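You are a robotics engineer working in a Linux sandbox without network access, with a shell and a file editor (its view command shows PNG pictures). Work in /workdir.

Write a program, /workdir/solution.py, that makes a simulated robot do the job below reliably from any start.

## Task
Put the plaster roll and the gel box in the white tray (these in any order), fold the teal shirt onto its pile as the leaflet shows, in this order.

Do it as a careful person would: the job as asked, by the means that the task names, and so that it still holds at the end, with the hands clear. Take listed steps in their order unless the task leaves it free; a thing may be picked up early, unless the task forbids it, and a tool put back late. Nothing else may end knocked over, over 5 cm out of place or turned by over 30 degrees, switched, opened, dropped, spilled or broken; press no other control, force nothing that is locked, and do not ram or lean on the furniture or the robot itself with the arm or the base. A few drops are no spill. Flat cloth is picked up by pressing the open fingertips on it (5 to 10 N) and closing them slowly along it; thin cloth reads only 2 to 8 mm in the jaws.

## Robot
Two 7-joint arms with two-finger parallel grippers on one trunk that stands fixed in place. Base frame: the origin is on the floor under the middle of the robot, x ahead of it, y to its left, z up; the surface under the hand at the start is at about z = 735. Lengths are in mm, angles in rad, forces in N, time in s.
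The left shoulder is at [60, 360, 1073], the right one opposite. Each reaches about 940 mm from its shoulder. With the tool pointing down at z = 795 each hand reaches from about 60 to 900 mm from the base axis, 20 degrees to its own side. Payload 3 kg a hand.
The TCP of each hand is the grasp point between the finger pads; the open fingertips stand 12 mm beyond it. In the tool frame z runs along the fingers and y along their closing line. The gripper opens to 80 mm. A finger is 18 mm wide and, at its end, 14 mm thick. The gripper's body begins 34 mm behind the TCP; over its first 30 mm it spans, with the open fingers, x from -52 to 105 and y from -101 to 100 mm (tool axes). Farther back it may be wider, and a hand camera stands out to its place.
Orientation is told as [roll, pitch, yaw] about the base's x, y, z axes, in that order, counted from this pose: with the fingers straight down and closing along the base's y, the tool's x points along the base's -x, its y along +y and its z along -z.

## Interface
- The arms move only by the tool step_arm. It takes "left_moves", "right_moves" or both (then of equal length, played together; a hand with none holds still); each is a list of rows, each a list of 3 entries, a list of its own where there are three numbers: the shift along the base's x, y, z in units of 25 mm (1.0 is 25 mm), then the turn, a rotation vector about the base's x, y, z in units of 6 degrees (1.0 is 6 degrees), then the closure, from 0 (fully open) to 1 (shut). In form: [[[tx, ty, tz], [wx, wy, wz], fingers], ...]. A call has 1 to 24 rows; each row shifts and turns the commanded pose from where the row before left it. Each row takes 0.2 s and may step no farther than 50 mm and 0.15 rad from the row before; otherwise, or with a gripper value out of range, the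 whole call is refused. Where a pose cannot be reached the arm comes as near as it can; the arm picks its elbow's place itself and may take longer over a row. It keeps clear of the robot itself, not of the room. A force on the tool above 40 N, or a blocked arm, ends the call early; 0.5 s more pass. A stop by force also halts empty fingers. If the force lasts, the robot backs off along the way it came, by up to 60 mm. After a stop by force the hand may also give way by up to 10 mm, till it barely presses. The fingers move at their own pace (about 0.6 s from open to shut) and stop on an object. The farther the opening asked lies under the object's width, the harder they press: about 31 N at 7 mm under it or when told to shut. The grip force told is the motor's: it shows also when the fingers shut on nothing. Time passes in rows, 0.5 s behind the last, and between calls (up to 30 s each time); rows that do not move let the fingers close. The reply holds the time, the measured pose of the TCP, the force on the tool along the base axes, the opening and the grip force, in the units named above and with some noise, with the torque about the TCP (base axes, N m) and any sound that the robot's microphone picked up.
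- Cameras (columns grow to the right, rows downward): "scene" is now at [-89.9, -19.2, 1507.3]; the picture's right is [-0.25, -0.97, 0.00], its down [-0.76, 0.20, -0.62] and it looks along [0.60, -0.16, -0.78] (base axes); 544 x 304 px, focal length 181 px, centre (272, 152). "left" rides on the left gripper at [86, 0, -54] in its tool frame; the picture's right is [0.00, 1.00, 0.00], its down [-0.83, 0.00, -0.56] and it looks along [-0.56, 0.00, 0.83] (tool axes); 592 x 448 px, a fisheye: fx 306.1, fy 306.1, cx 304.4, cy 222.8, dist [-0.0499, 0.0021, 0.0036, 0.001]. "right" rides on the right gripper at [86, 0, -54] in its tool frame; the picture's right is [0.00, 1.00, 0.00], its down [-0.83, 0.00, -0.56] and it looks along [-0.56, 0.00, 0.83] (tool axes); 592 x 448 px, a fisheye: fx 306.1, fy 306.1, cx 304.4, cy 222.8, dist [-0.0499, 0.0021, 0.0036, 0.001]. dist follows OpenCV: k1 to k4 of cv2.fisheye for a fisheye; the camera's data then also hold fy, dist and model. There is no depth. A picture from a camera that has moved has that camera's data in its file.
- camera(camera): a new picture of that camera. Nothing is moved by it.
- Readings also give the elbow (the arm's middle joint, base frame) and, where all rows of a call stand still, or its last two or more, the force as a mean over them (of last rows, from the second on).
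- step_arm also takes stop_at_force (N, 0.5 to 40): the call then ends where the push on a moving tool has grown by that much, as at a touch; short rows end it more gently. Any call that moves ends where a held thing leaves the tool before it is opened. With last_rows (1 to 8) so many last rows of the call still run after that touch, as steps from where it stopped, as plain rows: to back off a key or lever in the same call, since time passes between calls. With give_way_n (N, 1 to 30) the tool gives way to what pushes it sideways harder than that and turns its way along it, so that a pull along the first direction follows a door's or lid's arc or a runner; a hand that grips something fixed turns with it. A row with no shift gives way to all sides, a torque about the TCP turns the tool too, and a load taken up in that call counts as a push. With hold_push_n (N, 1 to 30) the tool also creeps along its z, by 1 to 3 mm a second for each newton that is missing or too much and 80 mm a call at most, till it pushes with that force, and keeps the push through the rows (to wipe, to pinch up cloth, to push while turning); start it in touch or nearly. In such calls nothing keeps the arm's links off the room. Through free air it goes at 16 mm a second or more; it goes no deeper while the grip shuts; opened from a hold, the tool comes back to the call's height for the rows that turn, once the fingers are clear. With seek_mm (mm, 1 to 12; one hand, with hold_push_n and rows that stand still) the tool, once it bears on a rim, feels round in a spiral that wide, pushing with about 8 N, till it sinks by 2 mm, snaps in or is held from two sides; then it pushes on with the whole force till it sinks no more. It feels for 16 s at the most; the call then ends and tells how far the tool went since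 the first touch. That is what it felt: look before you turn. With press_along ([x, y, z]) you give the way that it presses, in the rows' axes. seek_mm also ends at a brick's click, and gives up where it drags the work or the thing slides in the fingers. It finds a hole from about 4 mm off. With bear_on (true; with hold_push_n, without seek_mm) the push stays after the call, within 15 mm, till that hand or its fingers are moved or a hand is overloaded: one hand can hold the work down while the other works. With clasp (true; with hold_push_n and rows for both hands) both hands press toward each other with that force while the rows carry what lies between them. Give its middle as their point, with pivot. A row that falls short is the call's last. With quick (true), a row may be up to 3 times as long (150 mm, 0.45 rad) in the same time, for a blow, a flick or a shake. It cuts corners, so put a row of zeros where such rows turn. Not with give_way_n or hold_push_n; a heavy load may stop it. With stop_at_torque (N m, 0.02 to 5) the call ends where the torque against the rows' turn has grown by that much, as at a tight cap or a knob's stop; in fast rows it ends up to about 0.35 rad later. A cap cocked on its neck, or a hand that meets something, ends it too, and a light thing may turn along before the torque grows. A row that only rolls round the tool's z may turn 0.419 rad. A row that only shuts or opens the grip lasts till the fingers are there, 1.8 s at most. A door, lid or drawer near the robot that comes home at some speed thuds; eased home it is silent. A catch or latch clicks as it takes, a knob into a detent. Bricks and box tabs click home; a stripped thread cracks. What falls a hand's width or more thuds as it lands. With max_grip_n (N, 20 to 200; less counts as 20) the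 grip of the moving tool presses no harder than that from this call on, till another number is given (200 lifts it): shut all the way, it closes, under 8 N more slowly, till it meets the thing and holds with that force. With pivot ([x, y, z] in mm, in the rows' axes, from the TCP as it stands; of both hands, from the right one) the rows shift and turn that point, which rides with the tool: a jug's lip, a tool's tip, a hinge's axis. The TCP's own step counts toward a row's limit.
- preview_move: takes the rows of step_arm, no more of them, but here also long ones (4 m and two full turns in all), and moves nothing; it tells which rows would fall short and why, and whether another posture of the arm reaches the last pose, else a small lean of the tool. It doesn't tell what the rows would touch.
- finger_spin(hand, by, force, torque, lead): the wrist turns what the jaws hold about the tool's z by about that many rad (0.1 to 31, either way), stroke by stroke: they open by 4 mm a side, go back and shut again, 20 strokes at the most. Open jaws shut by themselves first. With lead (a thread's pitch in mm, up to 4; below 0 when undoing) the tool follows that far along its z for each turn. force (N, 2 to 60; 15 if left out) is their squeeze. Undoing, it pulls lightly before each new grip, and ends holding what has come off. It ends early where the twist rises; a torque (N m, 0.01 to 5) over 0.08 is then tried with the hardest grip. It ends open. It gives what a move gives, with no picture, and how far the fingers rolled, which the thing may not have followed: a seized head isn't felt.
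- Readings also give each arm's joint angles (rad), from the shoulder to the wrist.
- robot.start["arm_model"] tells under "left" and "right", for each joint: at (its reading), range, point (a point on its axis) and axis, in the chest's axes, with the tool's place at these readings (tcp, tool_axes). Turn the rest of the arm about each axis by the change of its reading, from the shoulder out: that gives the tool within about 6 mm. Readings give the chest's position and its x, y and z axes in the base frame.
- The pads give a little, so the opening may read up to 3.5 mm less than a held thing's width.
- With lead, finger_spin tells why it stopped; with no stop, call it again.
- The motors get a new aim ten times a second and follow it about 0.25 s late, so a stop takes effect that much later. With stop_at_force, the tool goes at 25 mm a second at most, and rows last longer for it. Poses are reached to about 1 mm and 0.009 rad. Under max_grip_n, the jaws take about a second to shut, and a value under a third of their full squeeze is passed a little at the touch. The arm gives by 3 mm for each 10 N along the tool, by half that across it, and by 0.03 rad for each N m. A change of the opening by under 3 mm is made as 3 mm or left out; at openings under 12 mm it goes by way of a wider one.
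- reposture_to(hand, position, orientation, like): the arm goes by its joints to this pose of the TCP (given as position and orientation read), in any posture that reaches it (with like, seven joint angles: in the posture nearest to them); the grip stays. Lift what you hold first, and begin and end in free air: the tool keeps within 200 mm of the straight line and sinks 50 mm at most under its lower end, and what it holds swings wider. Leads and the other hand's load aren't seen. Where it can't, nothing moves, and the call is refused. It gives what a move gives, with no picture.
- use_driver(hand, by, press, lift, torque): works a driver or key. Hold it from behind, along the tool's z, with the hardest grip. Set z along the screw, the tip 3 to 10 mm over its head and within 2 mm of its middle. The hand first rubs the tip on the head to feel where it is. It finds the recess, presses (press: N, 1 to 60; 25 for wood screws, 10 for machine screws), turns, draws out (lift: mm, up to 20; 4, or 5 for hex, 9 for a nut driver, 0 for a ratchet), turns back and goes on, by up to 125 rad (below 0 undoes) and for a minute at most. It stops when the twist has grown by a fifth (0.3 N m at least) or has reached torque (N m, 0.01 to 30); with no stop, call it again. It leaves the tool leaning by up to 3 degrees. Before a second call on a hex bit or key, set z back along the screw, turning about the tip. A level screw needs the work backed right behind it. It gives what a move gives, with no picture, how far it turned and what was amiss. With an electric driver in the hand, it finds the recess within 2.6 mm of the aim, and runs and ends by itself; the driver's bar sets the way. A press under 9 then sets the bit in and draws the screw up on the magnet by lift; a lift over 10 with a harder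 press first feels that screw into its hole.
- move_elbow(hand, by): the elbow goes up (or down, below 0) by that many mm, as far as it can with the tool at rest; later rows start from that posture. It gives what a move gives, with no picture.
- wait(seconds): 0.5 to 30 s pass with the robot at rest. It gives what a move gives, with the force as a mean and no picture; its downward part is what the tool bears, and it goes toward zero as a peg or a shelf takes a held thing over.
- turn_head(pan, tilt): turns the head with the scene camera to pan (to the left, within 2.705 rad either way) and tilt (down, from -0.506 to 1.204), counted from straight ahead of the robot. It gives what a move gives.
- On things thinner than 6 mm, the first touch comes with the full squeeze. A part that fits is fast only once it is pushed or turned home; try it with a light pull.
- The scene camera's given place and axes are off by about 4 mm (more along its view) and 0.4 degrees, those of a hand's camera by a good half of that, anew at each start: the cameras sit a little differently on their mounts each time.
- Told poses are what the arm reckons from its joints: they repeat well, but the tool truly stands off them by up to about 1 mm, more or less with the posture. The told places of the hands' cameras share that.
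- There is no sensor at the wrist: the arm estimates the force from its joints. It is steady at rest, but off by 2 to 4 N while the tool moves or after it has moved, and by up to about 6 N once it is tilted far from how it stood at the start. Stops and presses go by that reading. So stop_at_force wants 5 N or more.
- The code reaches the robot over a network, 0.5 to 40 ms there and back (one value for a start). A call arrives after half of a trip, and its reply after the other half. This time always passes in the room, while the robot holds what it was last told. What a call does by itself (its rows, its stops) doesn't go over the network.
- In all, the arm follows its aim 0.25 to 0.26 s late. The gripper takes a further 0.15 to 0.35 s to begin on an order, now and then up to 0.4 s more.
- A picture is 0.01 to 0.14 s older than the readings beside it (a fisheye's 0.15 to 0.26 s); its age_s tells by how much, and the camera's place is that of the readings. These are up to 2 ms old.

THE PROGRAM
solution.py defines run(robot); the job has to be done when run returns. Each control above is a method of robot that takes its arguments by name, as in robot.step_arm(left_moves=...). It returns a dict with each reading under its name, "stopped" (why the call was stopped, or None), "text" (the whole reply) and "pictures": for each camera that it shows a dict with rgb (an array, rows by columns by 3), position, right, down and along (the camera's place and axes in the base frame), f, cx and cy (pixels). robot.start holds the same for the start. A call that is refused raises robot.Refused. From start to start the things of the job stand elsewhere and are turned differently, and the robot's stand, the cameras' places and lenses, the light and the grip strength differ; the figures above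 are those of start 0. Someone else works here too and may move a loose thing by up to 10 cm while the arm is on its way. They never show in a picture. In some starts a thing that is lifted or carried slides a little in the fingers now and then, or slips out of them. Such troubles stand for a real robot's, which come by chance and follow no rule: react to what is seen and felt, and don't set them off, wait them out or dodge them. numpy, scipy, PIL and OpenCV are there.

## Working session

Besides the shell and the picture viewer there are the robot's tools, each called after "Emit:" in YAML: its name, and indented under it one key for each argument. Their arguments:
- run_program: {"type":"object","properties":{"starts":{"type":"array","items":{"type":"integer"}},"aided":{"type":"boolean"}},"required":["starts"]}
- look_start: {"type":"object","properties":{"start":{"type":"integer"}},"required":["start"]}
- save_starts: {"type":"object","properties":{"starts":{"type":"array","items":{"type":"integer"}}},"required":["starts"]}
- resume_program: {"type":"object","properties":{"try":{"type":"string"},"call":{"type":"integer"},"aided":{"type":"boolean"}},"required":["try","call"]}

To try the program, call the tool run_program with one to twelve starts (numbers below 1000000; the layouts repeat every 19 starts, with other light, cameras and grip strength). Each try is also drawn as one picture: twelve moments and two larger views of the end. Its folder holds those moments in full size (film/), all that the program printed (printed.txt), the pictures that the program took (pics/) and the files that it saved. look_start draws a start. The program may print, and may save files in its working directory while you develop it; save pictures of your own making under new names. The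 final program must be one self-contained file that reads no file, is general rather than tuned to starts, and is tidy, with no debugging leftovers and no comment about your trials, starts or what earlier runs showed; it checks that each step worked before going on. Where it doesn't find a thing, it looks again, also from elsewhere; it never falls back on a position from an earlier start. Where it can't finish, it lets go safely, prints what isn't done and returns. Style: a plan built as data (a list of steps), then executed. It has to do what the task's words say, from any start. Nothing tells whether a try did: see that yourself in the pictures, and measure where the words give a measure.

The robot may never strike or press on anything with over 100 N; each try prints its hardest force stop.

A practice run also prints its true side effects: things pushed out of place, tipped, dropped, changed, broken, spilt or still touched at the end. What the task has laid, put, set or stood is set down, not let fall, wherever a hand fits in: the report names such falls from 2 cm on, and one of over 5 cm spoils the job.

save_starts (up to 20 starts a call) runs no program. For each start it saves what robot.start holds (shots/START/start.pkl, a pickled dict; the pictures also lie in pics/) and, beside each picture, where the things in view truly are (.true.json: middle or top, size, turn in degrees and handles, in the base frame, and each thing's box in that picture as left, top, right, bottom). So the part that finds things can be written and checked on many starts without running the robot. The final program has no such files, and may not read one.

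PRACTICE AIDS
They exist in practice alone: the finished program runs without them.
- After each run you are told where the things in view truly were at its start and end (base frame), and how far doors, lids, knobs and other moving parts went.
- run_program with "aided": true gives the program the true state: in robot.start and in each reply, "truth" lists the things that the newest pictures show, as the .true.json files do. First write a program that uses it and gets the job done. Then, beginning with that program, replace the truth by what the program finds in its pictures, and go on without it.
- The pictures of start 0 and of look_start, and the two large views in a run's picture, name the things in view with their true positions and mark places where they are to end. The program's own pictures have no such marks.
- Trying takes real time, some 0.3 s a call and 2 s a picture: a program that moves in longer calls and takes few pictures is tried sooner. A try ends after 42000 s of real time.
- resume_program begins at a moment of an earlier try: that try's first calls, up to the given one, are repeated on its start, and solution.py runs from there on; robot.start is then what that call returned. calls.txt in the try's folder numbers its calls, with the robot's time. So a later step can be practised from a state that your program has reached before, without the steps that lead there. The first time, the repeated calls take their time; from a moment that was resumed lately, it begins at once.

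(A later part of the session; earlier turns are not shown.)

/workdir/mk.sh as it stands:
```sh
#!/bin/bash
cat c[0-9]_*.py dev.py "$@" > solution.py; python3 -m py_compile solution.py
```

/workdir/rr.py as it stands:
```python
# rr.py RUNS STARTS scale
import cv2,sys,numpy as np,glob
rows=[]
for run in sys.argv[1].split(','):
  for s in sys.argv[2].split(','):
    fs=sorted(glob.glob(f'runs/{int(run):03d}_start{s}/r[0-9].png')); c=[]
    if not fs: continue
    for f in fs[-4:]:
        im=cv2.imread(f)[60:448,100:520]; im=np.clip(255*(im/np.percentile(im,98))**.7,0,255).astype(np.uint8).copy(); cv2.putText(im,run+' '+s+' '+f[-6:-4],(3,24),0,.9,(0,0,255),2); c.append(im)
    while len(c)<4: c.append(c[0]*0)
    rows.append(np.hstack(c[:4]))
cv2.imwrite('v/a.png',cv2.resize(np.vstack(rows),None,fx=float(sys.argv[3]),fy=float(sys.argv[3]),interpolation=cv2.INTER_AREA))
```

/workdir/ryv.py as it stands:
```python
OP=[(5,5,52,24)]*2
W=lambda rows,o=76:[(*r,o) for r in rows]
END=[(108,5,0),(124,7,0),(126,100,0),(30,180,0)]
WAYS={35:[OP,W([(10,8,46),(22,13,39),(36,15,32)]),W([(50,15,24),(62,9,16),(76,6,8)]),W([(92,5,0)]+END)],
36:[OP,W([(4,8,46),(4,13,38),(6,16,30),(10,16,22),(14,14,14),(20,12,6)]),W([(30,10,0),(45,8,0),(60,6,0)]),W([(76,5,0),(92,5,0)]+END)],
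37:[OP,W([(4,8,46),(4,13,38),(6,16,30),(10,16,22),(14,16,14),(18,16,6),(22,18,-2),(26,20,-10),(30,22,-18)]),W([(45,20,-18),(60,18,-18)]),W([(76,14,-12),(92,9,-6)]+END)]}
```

```bash
cd /workdir && cat c1_base.py c4_plan.py
```

```text
"""Puts the plaster roll and the gel box in the tray, then folds the shirt onto its pile.

Lengths are in mm and angles in degrees.  Poses name the point between the fingertips.
"""
from collections import namedtuple

import cv2
import numpy as np
from scipy.ndimage import map_coordinates
from scipy.optimize import least_squares
from scipy.spatial.distance import cdist
from scipy.spatial.transform import Rotation
from scipy.stats import theilslopes

TABLE = 735.0
HANDS = ("left", "right")
SIDE = {"left": 1, "right": -1}
SHOULDER = {hand: np.array([60.0, 360.0 * side, 1073.0]) for hand, side in SIDE.items()}
OPEN = 80.0
TIP = 12.0                      # the fingertips stand this far beyond the TCP
WRIST_REACH = 710.0             # farthest that a wrist is asked to go from its shoulder


class Trouble(Exception):
    """A step could not be done."""


# ---------------------------------------------------------------------------- geometry

def heading(angle):
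    return np.array([np.cos(np.radians(angle)), np.sin(np.radians(angle))])


def bearing(vector):
    return np.degrees(np.arctan2(vector[1], vector[0]))


def wrapped(angle, period=360.0):
    return (angle + period / 2) % period - period / 2


def rectangle(length, width):
    return np.array([(1, 1), (-1, 1), (-1, -1), (1, -1)]) * (length / 2, width / 2)


def along_line(corners, spacing, closed=False):
    """Evenly spaced points on a line through the corners."""
    corners = np.vstack([corners, corners[0]]) if closed else np.asarray(corners, float)
    way = np.r_[0, np.cumsum(np.linalg.norm(np.diff(corners, axis=0), axis=1))]
    marks = np.arange(0, way[-1], spacing)
    return np.stack([np.interp(marks, way, corners[:, k]) for k in (0, 1)], axis=1)


class Place(namedtuple("Place", "x y yaw")):
    """Where a thing lies on the table: its own axes are u (along its yaw) and v (to the left)."""

    @property
    def xy(self):
        return np.array([self.x, self.y])

    @property
    def axes(self):
        return np.array([heading(self.yaw), heading(self.yaw + 90)])

    def at(self, points):
        return np.asarray(points, float) @ self.axes + self.xy

    def local(self, points):
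        return (np.asarray(points, float) - self.xy) @ self.axes.T

    def moved(self, shift):
        return Place(*(self.xy + shift), self.yaw)


class Pose(namedtuple("Pose", "x y z yaw pitch roll opening", defaults=(0.0, 0.0, 0.0, OPEN))):
    """A hand's fingertips, the tool's angles from straight down, and the opening asked."""

    @property
    def xy(self):
        return np.array([self.x, self.y])

    @property
    def turn(self):
        return Rotation.from_euler("xyz", [self.roll, self.pitch, self.yaw], degrees=True)

    @property
    def pointing(self):
        return self.turn.apply([0.0, 0.0, -1.0])

    @property
    def tcp(self):
        return np.array(self[:3]) - TIP * self.pointing

    def but(self, **changes):
        return self._replace(**changes)

    def moved(self, shift=(0.0, 0.0), up=0.0, **changes):
        return self._replace(x=self.x + shift[0], y=self.y + shift[1], z=self.z + up, **changes)

    def toward(self, other, share):
        return Pose(*(np.array(self) + (np.array(other) - np.array(self)) * share))


def reaches(hand, pose):
    """Whether the wrist stays within the arm's length of the shoulder."""
    flange = pose.tcp - 207 * pose.pointing
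    back = SHOULDER[hand] - flange
    across = back - pose.pointing * (back @ pose.pointing)
    return np.linalg.norm(back - 88 * across / np.linalg.norm(across)) <= WRIST_REACH


def leaned(hand, pose, most=18):
    """The pose with the least lean about the closing line that brings it into reach."""
    for lean in range(0, most + 1, 2):
        for pitch in (pose.pitch - lean, pose.pitch + lean):
            if reaches(hand, pose.but(pitch=pitch)):
                return pose.but(pitch=pitch)
    return pose.but(pitch=pose.pitch - most)


# ---------------------------------------------------------------------------- the arms

PARKED = {"left": Pose(430, 330, 1020), "right": Pose(430, -400, 1020)}


class Arms:
    """Moves the hands through lists of poses and keeps the newest readings."""

    def __init__(self, robot):
        self.robot = robot
        self.readings = robot.start
        self.opening = {hand: OPEN for hand in HANDS}
        self.camera_error = {hand: np.zeros(2) for hand in HANDS}   # level, for a hand at no yaw

    def pose(self, hand):
        roll, pitch, yaw = np.degrees(self.readings[hand + "_orientation"])
        tcp = Pose(*self.readings[hand + "_position"], yaw, pitch, roll, self.opening[hand])
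        return Pose(*(np.array(tcp[:3]) + TIP * tcp.pointing), *tcp[3:])

    def width(self, hand):
        return self.readings[hand + "_width"]

    def move(self, ways, step=48.0, **options):
        """Takes each hand named through its poses, the hands in step with each other."""
        tracks = {hand: [self.pose(hand)] for hand in ways}
        for goals in zip(*ways.values()):
            legs = [(track[-1], goal) for track, goal in zip(tracks.values(), goals)]
            count = max(self.rows_needed(begin, end, step) for begin, end in legs)
            for track, (begin, end) in zip(tracks.values(), legs):
                track += [begin.toward(end, (k + 1) / count) for k in range(count)]
        length = len(next(iter(tracks.values()))) - 1
        for first in range(0, length, 24):
            parts = {hand: track[first:first + 25] for hand, track in tracks.items()}
            moves = {hand + "_moves": [self.row(a, b) for a, b in zip(part, part[1:])]
                     for hand, part in parts.items()}
            self.readings = self.robot.step_arm(**moves, **options)
            self.opening.update({hand: part[-1].opening for hand, part in parts.items()})
            if self.readings["stopped"] or any(np.linalg.norm(self.pose(hand).xy - part[-1].xy) > 12
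                                               for hand, part in parts.items()):
                return False
        return True

    @staticmethod
    def rows_needed(begin, end, step):
        turn = np.linalg.norm(np.array(end[3:6]) - np.array(begin[3:6]))
        if abs(end.yaw - begin.yaw) > 1:
            turn *= 1.0 + abs(np.sin(np.radians(max(abs(begin.pitch), abs(end.pitch))))) / 2
        shift = np.linalg.norm(np.array(end[:3]) - np.array(begin[:3]))
        return max(1, int(np.ceil(shift / step)), int(np.ceil(turn / 8.4)))

    @staticmethod
    def row(begin, end):
        turn = (end.turn * begin.turn.inv()).as_rotvec(degrees=True)
        closure = float(np.clip(1 - end.opening / OPEN, 0, 1))
        return [((end.tcp - begin.tcp) / 25).tolist(), (turn / 6).tolist(), closure]

    def untwist(self, hand):
        """Brings an arm whose joints have wound up back to its plain posture, elbow up."""
        joints, pose = self.readings[hand + "_joint angles"], self.pose(hand)
        if abs(joints[2]) < 0.7 and abs(joints[4]) < 1.0:
            return
        way = SIDE[hand] * np.radians(bearing(pose.xy - SHOULDER[hand][:2]))
        plain = [-way, 0.2, 0.0, 2.0, 0.0, 1.0, SIDE[hand] * np.radians(pose.yaw) - way]
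        try:
            self.readings = self.robot.reposture_to(hand=hand, position=list(self.readings[hand + "_position"]),
                                                    orientation=list(self.readings[hand + "_orientation"]),
                                                    like=[float(angle) for angle in plain])
        except self.robot.Refused:
            pass

    def travel(self, goals, rest=0):
        """A move high through free air, which has to arrive, with some still rows at its end."""
        for _ in range(3):
            arrived = self.move({hand: [goal] * (1 + rest) for hand, goal in goals.items()})
            if self.readings["stopped"]:
                self.rise(height=950)
            for hand in goals:
                self.untwist(hand)
            if arrived:
                return
        raise Trouble("an arm could not get where it had to go")

    def rise(self, hands=HANDS, height=880.0):
        """Lifts the hands straight up, clear of all that stands on the table."""
        low = {hand: [self.pose(hand).but(z=height)] for hand in hands if self.pose(hand).z < height - 5}
        if low:
            self.move(low)

    def park(self, hands=HANDS):
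        self.rise()
        away = {hand: PARKED[hand] for hand in hands
                if np.abs(np.subtract(self.pose(hand), PARKED[hand])).max() > 8}
        if away:
            self.travel(away)

    def picture(self, hand):
        picture = self.robot.camera(camera=hand)["pictures"][hand]
        error = Place(0, 0, self.pose(hand).yaw).at(self.camera_error[hand])
        return {**picture, "position": np.subtract(picture["position"], (*error, 0))}

    def look(self, hand, point, height=1065.0, yaw=0.0):
        """A picture from over a point of the table, with the other hand out of the way."""
        self.park([other for other in HANDS if other != hand])
        goal = Pose(point[0], point[1], height, yaw, pitch=15)
        while not reaches(hand, goal):
            goal = goal.moved(-10 * heading(bearing(goal.xy - SHOULDER[hand][:2])))
        self.travel({hand: goal}, rest=4)
        return self.picture(hand)


# ---------------------------------------------------------------------------- pictures

GRIPPER_IN_PICTURE = np.array([
    (0, 380), (80, 380), (135, 288), (215, 288), (215, 345), (170, 405), (440, 405),
    (398, 345), (398, 288), (478, 288), (535, 380), (592, 380), (592, 448), (0, 448)])


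def project(picture, points):
    """Columns and rows at which a hand's fisheye camera shows points of the base frame."""
    rays = points - np.array(picture["position"])
    x, y, z = (rays @ np.array(picture[axis]) for axis in ("right", "down", "along"))
    radius = np.hypot(x, y) + 1e-9
    angle = np.arctan2(radius, z)
    bent = angle * np.polyval([*picture["dist"][::-1], 1.0], angle ** 2) / radius
    return picture["cx"] + picture["f"] * bent * x, picture["cy"] + picture["fy"] * bent * y


class Map:
    """A picture redrawn on a level plane: rows run along x and columns along y."""

    def __init__(self, picture, z, centre, half, scale=1.0):
        self.z, self.scale = z, scale
        self.camera = np.array(picture["position"], float)
        self.origin = np.asarray(centre, float) - half
        ticks = np.arange(0, 2 * half, scale)
        x, y = np.meshgrid(self.origin[0] + ticks, self.origin[1] + ticks, indexing="ij")
        columns, rows = (a.astype(np.float32) for a in project(picture, np.dstack([x, y, 0 * x + z])))
        usable = np.zeros(picture["rgb"].shape[:2], np.uint8)
        cv2.circle(usable, (int(picture["cx"]), int(picture["cy"])), 300, 1, -1)
        cv2.fillPoly(usable, [GRIPPER_IN_PICTURE], 0)
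        usable[:2] = usable[:, :2] = usable[:, -2:] = 0
        self.seen = cv2.remap(usable, columns, rows, cv2.INTER_NEAREST) > 0
        self.rgb = cv2.remap(picture["rgb"].astype(np.float32), columns, rows, cv2.INTER_LINEAR)

    def points(self, mask):
        return np.argwhere(mask) * self.scale + self.origin

    def sample(self, field, points):
        cells = (np.asarray(points) - self.origin) / self.scale
        return map_coordinates(np.asarray(field, np.float32), np.moveaxis(cells, -1, 0),
                               output=float, order=1, mode="nearest")

    def hues(self, blur=1.2):
        """Red over green and green over blue, as logarithms, whatever the brightness."""
        red, green, blue = np.log(cv2.GaussianBlur(self.rgb, (0, 0), blur / self.scale) + 4).transpose(2, 0, 1)
        return red - green, green - blue

    def hues_off_table(self):
        """The hues less those of the bare table, which fills most of the map."""
        redness, yellowness = self.hues()
        bare = self.seen & ~self.teal() & (self.rgb.min(axis=2) > 0.7 * np.median(self.rgb[self.seen]))
        return redness - np.median(redness[bare]), yellowness - np.median(yellowness[bare])

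    def teal(self):
        redness, yellowness = self.hues()
        return (redness < -0.3) & (redness + yellowness < -0.16) & self.seen

    def lowered(self, points, z):
        """Where the map shows points that truly lie at the height z."""
        share = (self.camera[2] - self.z) / (self.camera[2] - z)
        return self.camera[:2] + (points - self.camera[:2]) * share

    def distance(self, mask):
        """Distance from the mask's edge, below zero inside it."""
        inside, outside = (cv2.distanceTransform(m.astype(np.uint8), cv2.DIST_L2, 5) for m in (mask, ~mask))
        return np.where(mask, 0.5 - inside, outside - 0.5) * self.scale

    def match(self, mask, outline, yaws, band=24.0, within=1000.0, cell=4.0):
        """The place where the mask best fills the outline and leaves a band round it free."""
        field = cv2.resize(np.where(mask, 1.0, -1.0 * self.seen).astype(np.float32), None,
                           fx=self.scale / cell, fy=self.scale / cell, interpolation=cv2.INTER_AREA)
        middle = (outline.min(axis=0) + outline.max(axis=0)) / 2
        half = int((np.linalg.norm(outline - middle, axis=1).max() + band) / cell) + 1
        off_centre = np.hypot(*(np.indices(field.shape) + 0.5 - len(field) / 2)) * cell
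        field = np.pad(field, half)
        best = (-1.0, None)
        for yaw in yaws:
            corners = Place(0, 0, yaw).at(outline - middle) / cell + half
            shape = np.zeros((2 * half + 1,) * 2, np.uint8)
            cv2.fillPoly(shape, [np.round(corners[:, ::-1]).astype(np.int32)], 1)
            ring = (cv2.distanceTransform(1 - shape, cv2.DIST_L2, 3) * cell <= band) & (shape == 0)
            weights = (shape / shape.sum() - ring / ring.sum()).astype(np.float32) / 2
            scores = cv2.matchTemplate(field, weights, cv2.TM_CCORR)
            _, score, _, (column, row) = cv2.minMaxLoc(scores, np.uint8(off_centre <= within))
            if score > best[0]:
                centre = Place(*(self.origin + (np.array([row, column]) + 0.5) * cell), yaw)
                best = (score, Place(*centre.at(-middle), yaw))
        return best

    def fit(self, mask, edge, guess):
        """The place near the guess that lays the edge points on the mask's edge, and the share that lie on it."""
        distance, seen = self.distance(mask), self.seen.astype(np.float32)

        def gaps(change):
            points = Place(*(guess + change)).at(edge)
            return self.sample(distance, points) * self.sample(seen, points)

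        change = np.zeros(3)
        for slack in (8.0, 2.5):
            change = least_squares(gaps, change, loss="cauchy", f_scale=slack, x_scale=(1, 1, 0.3)).x
        place = Place(*(guess + change))
        visible = self.sample(seen, place.at(edge)) > 0.5
        return place, np.sum(np.abs(gaps(change))[visible] < 5) / max(visible.sum(), 0.7 * len(edge))

    def run_of(self, mask, starts, direction, longest):
        """How far the mask goes on from each start in a direction."""
        marks = np.arange(0.0, longest)
        inside = self.sample(mask, starts[:, None] + marks[:, None] * direction) > 0.5
        return np.where(inside.all(axis=1), longest, np.argmin(inside, axis=1) - 0.5)


# ---------------------------------------------------------------------------- the plan

Step = namedtuple("Step", "words action arguments", defaults=((),))

PLAN = [
    Step("find the tray", find_tray),
    Step("put the plaster roll in the tray", put_in_tray, (ROLL,)),
    Step("put the gel box in the tray", put_in_tray, (BOX,)),
    Step("see that the plaster roll is still in the tray", put_in_tray, (ROLL,)),
    Step("fold the shirt's left side and sleeve in", fold_side, (1,)),
    Step("fold the shirt's right side and sleeve in", fold_side, (-1,)),
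    Step("fold the hem up to the collar", fold_hem),
    Step("find the pile", find_pile),
    Step("calibrate the hand camera on the pile", calibrate_camera),
    Step("turn the shirt over onto the pile", turn_onto_pile),
    Step("smooth the shirt", smooth),
    Step("see that the shirt lies square on the pile", check_pile),
]


class Job:
    """The arms, and where things were last seen."""

    def __init__(self, robot):
        self.arms = Arms(robot)
        self.tray = self.shirt = self.pile = None
        self.print_height = None
        self.edge = None        # the part of the shirt's outline that the next fold leaves as it is


def withdraw(arms):
    """Sets down what a hand still holds, lets go of it and lifts both hands clear."""
    for hand in HANDS:
        if arms.opening[hand] == 0 and holds_cloth(arms, hand):
            arms.move({hand: [arms.pose(hand).but(z=TABLE + 10)]}, stop_at_force=8)
            open_on(arms, hand, arms.width(hand) + 15)
    arms.rise(height=950)


def run(robot):
    job = Job(robot)
    for number, step in enumerate(PLAN):
        try:
            step.action(job, *step.arguments)
        except (Trouble, robot.Refused) as trouble:
            print(f"Stopped: {trouble}.")
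            print("Not done:", "; ".join(rest.words for rest in PLAN[number:]))
            break
    else:
        print("The roll and the box are in the tray, and the shirt lies folded on its pile.")
    withdraw(job.arms)
```

```bash
cd /workdir && ./mk.sh ry.py ryv.py && tail -30 solution.py | head -20; ls runs | tail -15; sed -n 85,100p runs/034_start371/calls.txt | cut -c1-200
```

```text
    Job.__init__=keep
    _run(robot); job=jobs[0]; arms=job.arms
    json.dump(robot.truth,open('truth.json','w'))
    if job.pile: views(robot,job)
def views(robot,job):
    arms=job.arms; p=job.pile; arms.rise(height=960); view=Map(arms.look('right',p.xy+(30,0),1010),800,p.xy,250); LAST[0]=None; note(p,view,view.teal())
    tline(robot,p,'T')
    for n,(at,yaw,pit) in enumerate((((-20,200),-90,-45),((-150,0),0,-25))):
        g=Pose(*p.at(at),865 if n else 845,p.yaw+yaw,pit)
        arms.move({'right':[g.but(z=980),g,g]}); im=arms.picture('right')['rgb']; cv2.imwrite(f'q{n}.png',im[::-1,::-1,::-1]); arms.rise(height=980)
def tline(robot,p,tag):
    t=robot.truth.get('teal shirt'); q=robot.truth.get('pile')
    if t and q:
        Q=Place(*q['centre'][:2],q['yaw']+90); L=lambda a:np.round(Q.local(np.array(a)[...,:2])).astype(int).tolist()
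        log(tag+' top',t['top_z'],'corners',L(t['corners']),'neck',L(t['neck']),'hem',L(t['own_corners'][:2]),'pile moved',np.round(Q.xy-p.xy))
# resume just before the release; rows = (back, up, roll, opening) from the laid pose, one list a call
def run(robot):
    robot=Spy(robot); job=Job(robot); arms=job.arms; arms.opening['right']=0
    laid=arms.pose('right'); forward=heading(laid.yaw+90); n=0
    job.pile=Place(*(laid.xy+forward*48),laid.yaw+90)
033_start358
033_start359
033_start360
034_start361
034_start362
034_start363
034_start364
034_start365
034_start366
034_start367
034_start368
034_start369
034_start370
034_start371
034_start372
85 159.6 s camera
86 160.7 s step_arm
87 164.5 s step_arm
88 167.3 s step_arm
89 172.6 s step_arm
90 173.5 s step_arm
91 173.6 s camera
92 177.9 s step_arm
93 177.9 s camera
94 179.3 s step_arm
95 183.0 s step_arm
96 186.9 s step_arm
97 186.9 s camera
98 188.9 s step_arm
99 192.8 s step_arm
100 193.8 s step_arm
```

Emit:
resume_program:
  try: "034_start371"
  call: 92
  aided: true

```text
start 371: the program ran to its end; ended at 185 s after 8 calls; force stops 0; side effects: none; picture: runs/035_start371/film.png
truly, at the start (base frame, mm): plaster roll middle [433.0, 81.0, 747.0], turned -117.0 degrees; shirt tray top [604.0, 189.0, 739.0], turned -62.0 degrees; gel box middle [540.0, 7.0, 748.0], turned -1.0 degrees; teal shirt middle [661.0, -200.0, 737.0], its own corners (two of the hem, then the upper outer ends) [[429.0, -367.0, 737.0], [430.0, -34.0, 737.0], [776.0, 52.0, 738.0], [776.0, -453.0, 738.0]], the middle of its top edge [864.0, -200.0, 737.0], 100% lying open; white tray middle [604.0, 189.0, 750.0], turned -62.0 degrees; red tape gun middle [589.0, 404.0, 764.0], turned 10.0 degrees; folded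 teal shirt middle [552.0, -592.0, 766.0], turned -95.0 degrees; folded teal shirt middle [549.0, -605.0, 745.0], turned -98.0 degrees
truly, at the end (base frame, mm): plaster roll middle [638.0, 204.0, 751.0], turned -90.0 degrees; shirt tray top [604.0, 189.0, 739.0], turned -62.0 degrees; gel box middle [576.0, 173.0, 752.0], turned -62.0 degrees; teal shirt middle [473.0, -583.0, 786.0], its own corners (two of the hem, then the upper outer ends) [[552.0, -578.0, 790.0], [544.0, -614.0, 781.0], [510.0, -537.0, 804.0], [489.0, -632.0, 790.0]], the middle of its top edge [590.0, -591.0, 778.0], 22% lying open; folded teal shirt middle [552.0, -592.0, 766.0], turned -95.0 degrees; folded teal shirt middle [549.0, -605.0, 745.0], turned -98.0 degrees; red tape gun middle [589.0, 404.0, 764.0], turned 10.0 degrees; white tray middle [604.0, 189.0, 750.0], turned -62.0 degrees; brown carton right bottom flap middle [473.0, 610.0, 739.0], turned to -0.0 degrees (shut 90.0, open 0.0); brown carton right wall middle [555.0, 610.0, 739.0], turned to 2.0 degrees (shut 90.0, open 0.0); brown carton back bottom flap middle [469.0, 640.0, 746.0], turned to 0.0 degrees (shut 90.0, open 0.0); brown carton back wall middle [555.0, 640.0, 746.0], turned to 178.0 degrees (shut 90.0, open 0.0)
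truly, parts that move: brown carton right top flap turns from 90 (shut) to 0 (open) degrees: -0 at the start, -0 to -0 on the way, -0 at the end; brown carton right wall turns from 90 (shut) to 0 (open) degrees: 2 at the start, 2 to 2 on the way, 2 at the end; brown carton back top flap turns from 90 (shut) to 0 (open) degrees: 0 at the start, 0 to 0 on the way, 0 at the end; brown carton right bottom flap turns from 90 (shut) to 0 (open) degrees: -0 at the start, -0 to -0 on the way, -0 at the end; brown carton back wall turns from 90 (shut) to 0 (open) degrees: 178 at the start, 178 to 178 on the way, 178 at the end; brown carton back bottom flap turns from 90 (shut) to 0 (open) degrees: 0 at the start, 0 to 0 on the way, 0 at the end
T top 857.0  [[109 -55] [99 44] [-58 82] [-58 -88]] neck [102 -5] hem [[52 8] [48 -21]]
T top 841.0  [[65 50] [-121 89] [-134 -83] [74 -61]] neck [70 0] hem [[22 11] [17 -23]]
T top 838.0  [[43 51] [-142 90] [-157 -81] [50 -59]] neck [43 2] hem [[2 14] [-5 -23]]
T top 825.0  [[47 -59] [45 39] [-160 87] [-149 -85]] neck [38 4] hem [[-1 14] [-6 -23]]
```

Emit:
resume_program:
  try: "034_start371"
  call: 92
  aided: true

```text
start 371: the program ran to its end; ended at 185 s after 8 calls; force stops 0; side effects: none; picture: runs/036_start371/film.png
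truly, at the start (base frame, mm): plaster roll middle [433.0, 81.0, 747.0], turned -117.0 degrees; shirt tray top [604.0, 189.0, 739.0], turned -62.0 degrees; gel box middle [540.0, 7.0, 748.0], turned -1.0 degrees; teal shirt middle [661.0, -200.0, 737.0], its own corners (two of the hem, then the upper outer ends) [[429.0, -367.0, 737.0], [430.0, -34.0, 737.0], [776.0, 52.0, 738.0], [776.0, -453.0, 738.0]], the middle of its top edge [864.0, -200.0, 737.0], 100% lying open; white tray middle [604.0, 189.0, 750.0], turned -62.0 degrees; red tape gun middle [589.0, 404.0, 764.0], turned 10.0 degrees; folded teal shirt middle [552.0, -592.0, 766.0], turned -95.0 degrees; folded teal shirt middle [549.0, -605.0, 745.0], turned -98.0 degrees
truly, at the end (base frame, mm): plaster roll middle [638.0, 204.0, 751.0], turned -90.0 degrees; shirt tray top [604.0, 189.0, 739.0], turned -62.0 degrees; gel box middle [576.0, 173.0, 752.0], turned -62.0 degrees; teal shirt middle [512.0, -587.0, 794.0], its own corners (two of the hem, then the upper outer ends) [[592.0, -583.0, 789.0], [585.0, -620.0, 781.0], [552.0, -542.0, 804.0], [531.0, -637.0, 789.0]], the middle of its top edge [632.0, -597.0, 778.0], 24% lying open; folded teal shirt middle [552.0, -592.0, 766.0], turned -95.0 degrees; folded teal shirt middle [549.0, -605.0, 745.0], turned -98.0 degrees; red tape gun middle [589.0, 404.0, 764.0], turned 10.0 degrees; white tray middle [604.0, 189.0, 750.0], turned -62.0 degrees; brown carton right bottom flap middle [473.0, 610.0, 739.0], turned to -0.0 degrees (shut 90.0, open 0.0); brown carton right wall middle [555.0, 610.0, 739.0], turned to 2.0 degrees (shut 90.0, open 0.0); brown carton back bottom flap middle [469.0, 640.0, 746.0], turned to 0.0 degrees (shut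 90.0, open 0.0); brown carton back wall middle [555.0, 640.0, 746.0], turned to 178.0 degrees (shut 90.0, open 0.0)
truly, parts that move: brown carton right bottom flap turns from 90 (shut) to 0 (open) degrees: -0 at the start, -0 to -0 on the way, -0 at the end; brown carton right wall turns from 90 (shut) to 0 (open) degrees: 2 at the start, 2 to 2 on the way, 2 at the end; brown carton back bottom flap turns from 90 (shut) to 0 (open) degrees: 0 at the start, 0 to 0 on the way, 0 at the end; brown carton back wall turns from 90 (shut) to 0 (open) degrees: 178 at the start, 178 to 178 on the way, 178 at the end
T top 857.0  [[109 -55] [99 44] [-58 82] [-58 -88]] neck [102 -5] hem [[52 8] [48 -21]]
T top 847.0  [[85 50] [-91 88] [-109 -83] [95 -60]] neck [91 2] hem [[42 12] [36 -25]]
T top 825.0  [[81 44] [-122 91] [-128 -84] [91 -60]] neck [80 0] hem [[39 12] [35 -25]]
T top 825.0  [[97 28] [-126 91] [-129 -84] [91 -60]] neck [80 2] hem [[39 12] [35 -25]]
```

Emit:
resume_program:
  try: "034_start371"
  call: 92
  aided: true

```text
start 371: the program ran to its end; ended at 186 s after 8 calls; force stops 0; side effects: none; picture: runs/037_start371/film.png
truly, at the start (base frame, mm): plaster roll middle [433.0, 81.0, 747.0], turned -117.0 degrees; shirt tray top [604.0, 189.0, 739.0], turned -62.0 degrees; gel box middle [540.0, 7.0, 748.0], turned -1.0 degrees; teal shirt middle [661.0, -200.0, 737.0], its own corners (two of the hem, then the upper outer ends) [[429.0, -367.0, 737.0], [430.0, -34.0, 737.0], [776.0, 52.0, 738.0], [776.0, -453.0, 738.0]], the middle of its top edge [864.0, -200.0, 737.0], 100% lying open; white tray middle [604.0, 189.0, 750.0], turned -62.0 degrees; red tape gun middle [589.0, 404.0, 764.0], turned 10.0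 degrees; folded teal shirt middle [552.0, -592.0, 766.0], turned -95.0 degrees; folded teal shirt middle [549.0, -605.0, 745.0], turned -98.0 degrees
truly, at the end (base frame, mm): plaster roll middle [638.0, 204.0, 751.0], turned -90.0 degrees; shirt tray top [604.0, 189.0, 739.0], turned -62.0 degrees; gel box middle [576.0, 173.0, 752.0], turned -62.0 degrees; teal shirt middle [513.0, -587.0, 794.0], its own corners (two of the hem, then the upper outer ends) [[593.0, -583.0, 789.0], [586.0, -620.0, 781.0], [554.0, -542.0, 804.0], [532.0, -637.0, 789.0]], the middle of its top edge [633.0, -599.0, 778.0], 24% lying open; folded teal shirt middle [552.0, -592.0, 766.0], turned -95.0 degrees; folded teal shirt middle [549.0, -605.0, 745.0], turned -98.0 degrees; red tape gun middle [589.0, 404.0, 764.0], turned 10.0 degrees; white tray middle [604.0, 189.0, 750.0], turned -62.0 degrees; brown carton right bottom flap middle [473.0, 610.0, 739.0], turned to -0.0 degrees (shut 90.0, open 0.0); brown carton right wall middle [555.0, 610.0, 739.0], turned to 2.0 degrees (shut 90.0, open 0.0); brown carton back bottom flap middle [469.0, 640.0, 746.0], turned to 0.0 degrees (shut 90.0, open 0.0); brown carton back wall middle [555.0, 640.0, 746.0], turned to 178.0 degrees (shut 90.0, open 0.0)
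truly, parts that move: brown carton right bottom flap turns from 90 (shut) to 0 (open) degrees: -0 at the start, -0 to -0 on the way, -0 at the end; brown carton right wall turns from 90 (shut) to 0 (open) degrees: 2 at the start, 2 to 2 on the way, 2 at the end; brown carton back bottom flap turns from 90 (shut) to 0 (open) degrees: 0 at the start, 0 to 0 on the way, 0 at the end; brown carton back wall turns from 90 (shut) to 0 (open) degrees: 178 at the start, 178 to 178 on the way, 178 at the end
T top 859.0  [[105 -58] [98 44] [-59 82] [-59 -88]] neck [100 -5] hem [[52 8] [47 -21]]
T top 824.0  [[83 45] [-119 92] [-126 -84] [93 -61]] neck [82 0] hem [[40 13] [36 -25]]
T top 824.0  [[93 -60] [83 42] [-121 92] [-127 -83]] neck [81 0] hem [[40 13] [36 -25]]
T top 824.0  [[98 28] [-125 93] [-129 -84] [92 -61]] neck [81 0] hem [[40 13] [36 -25]]
```

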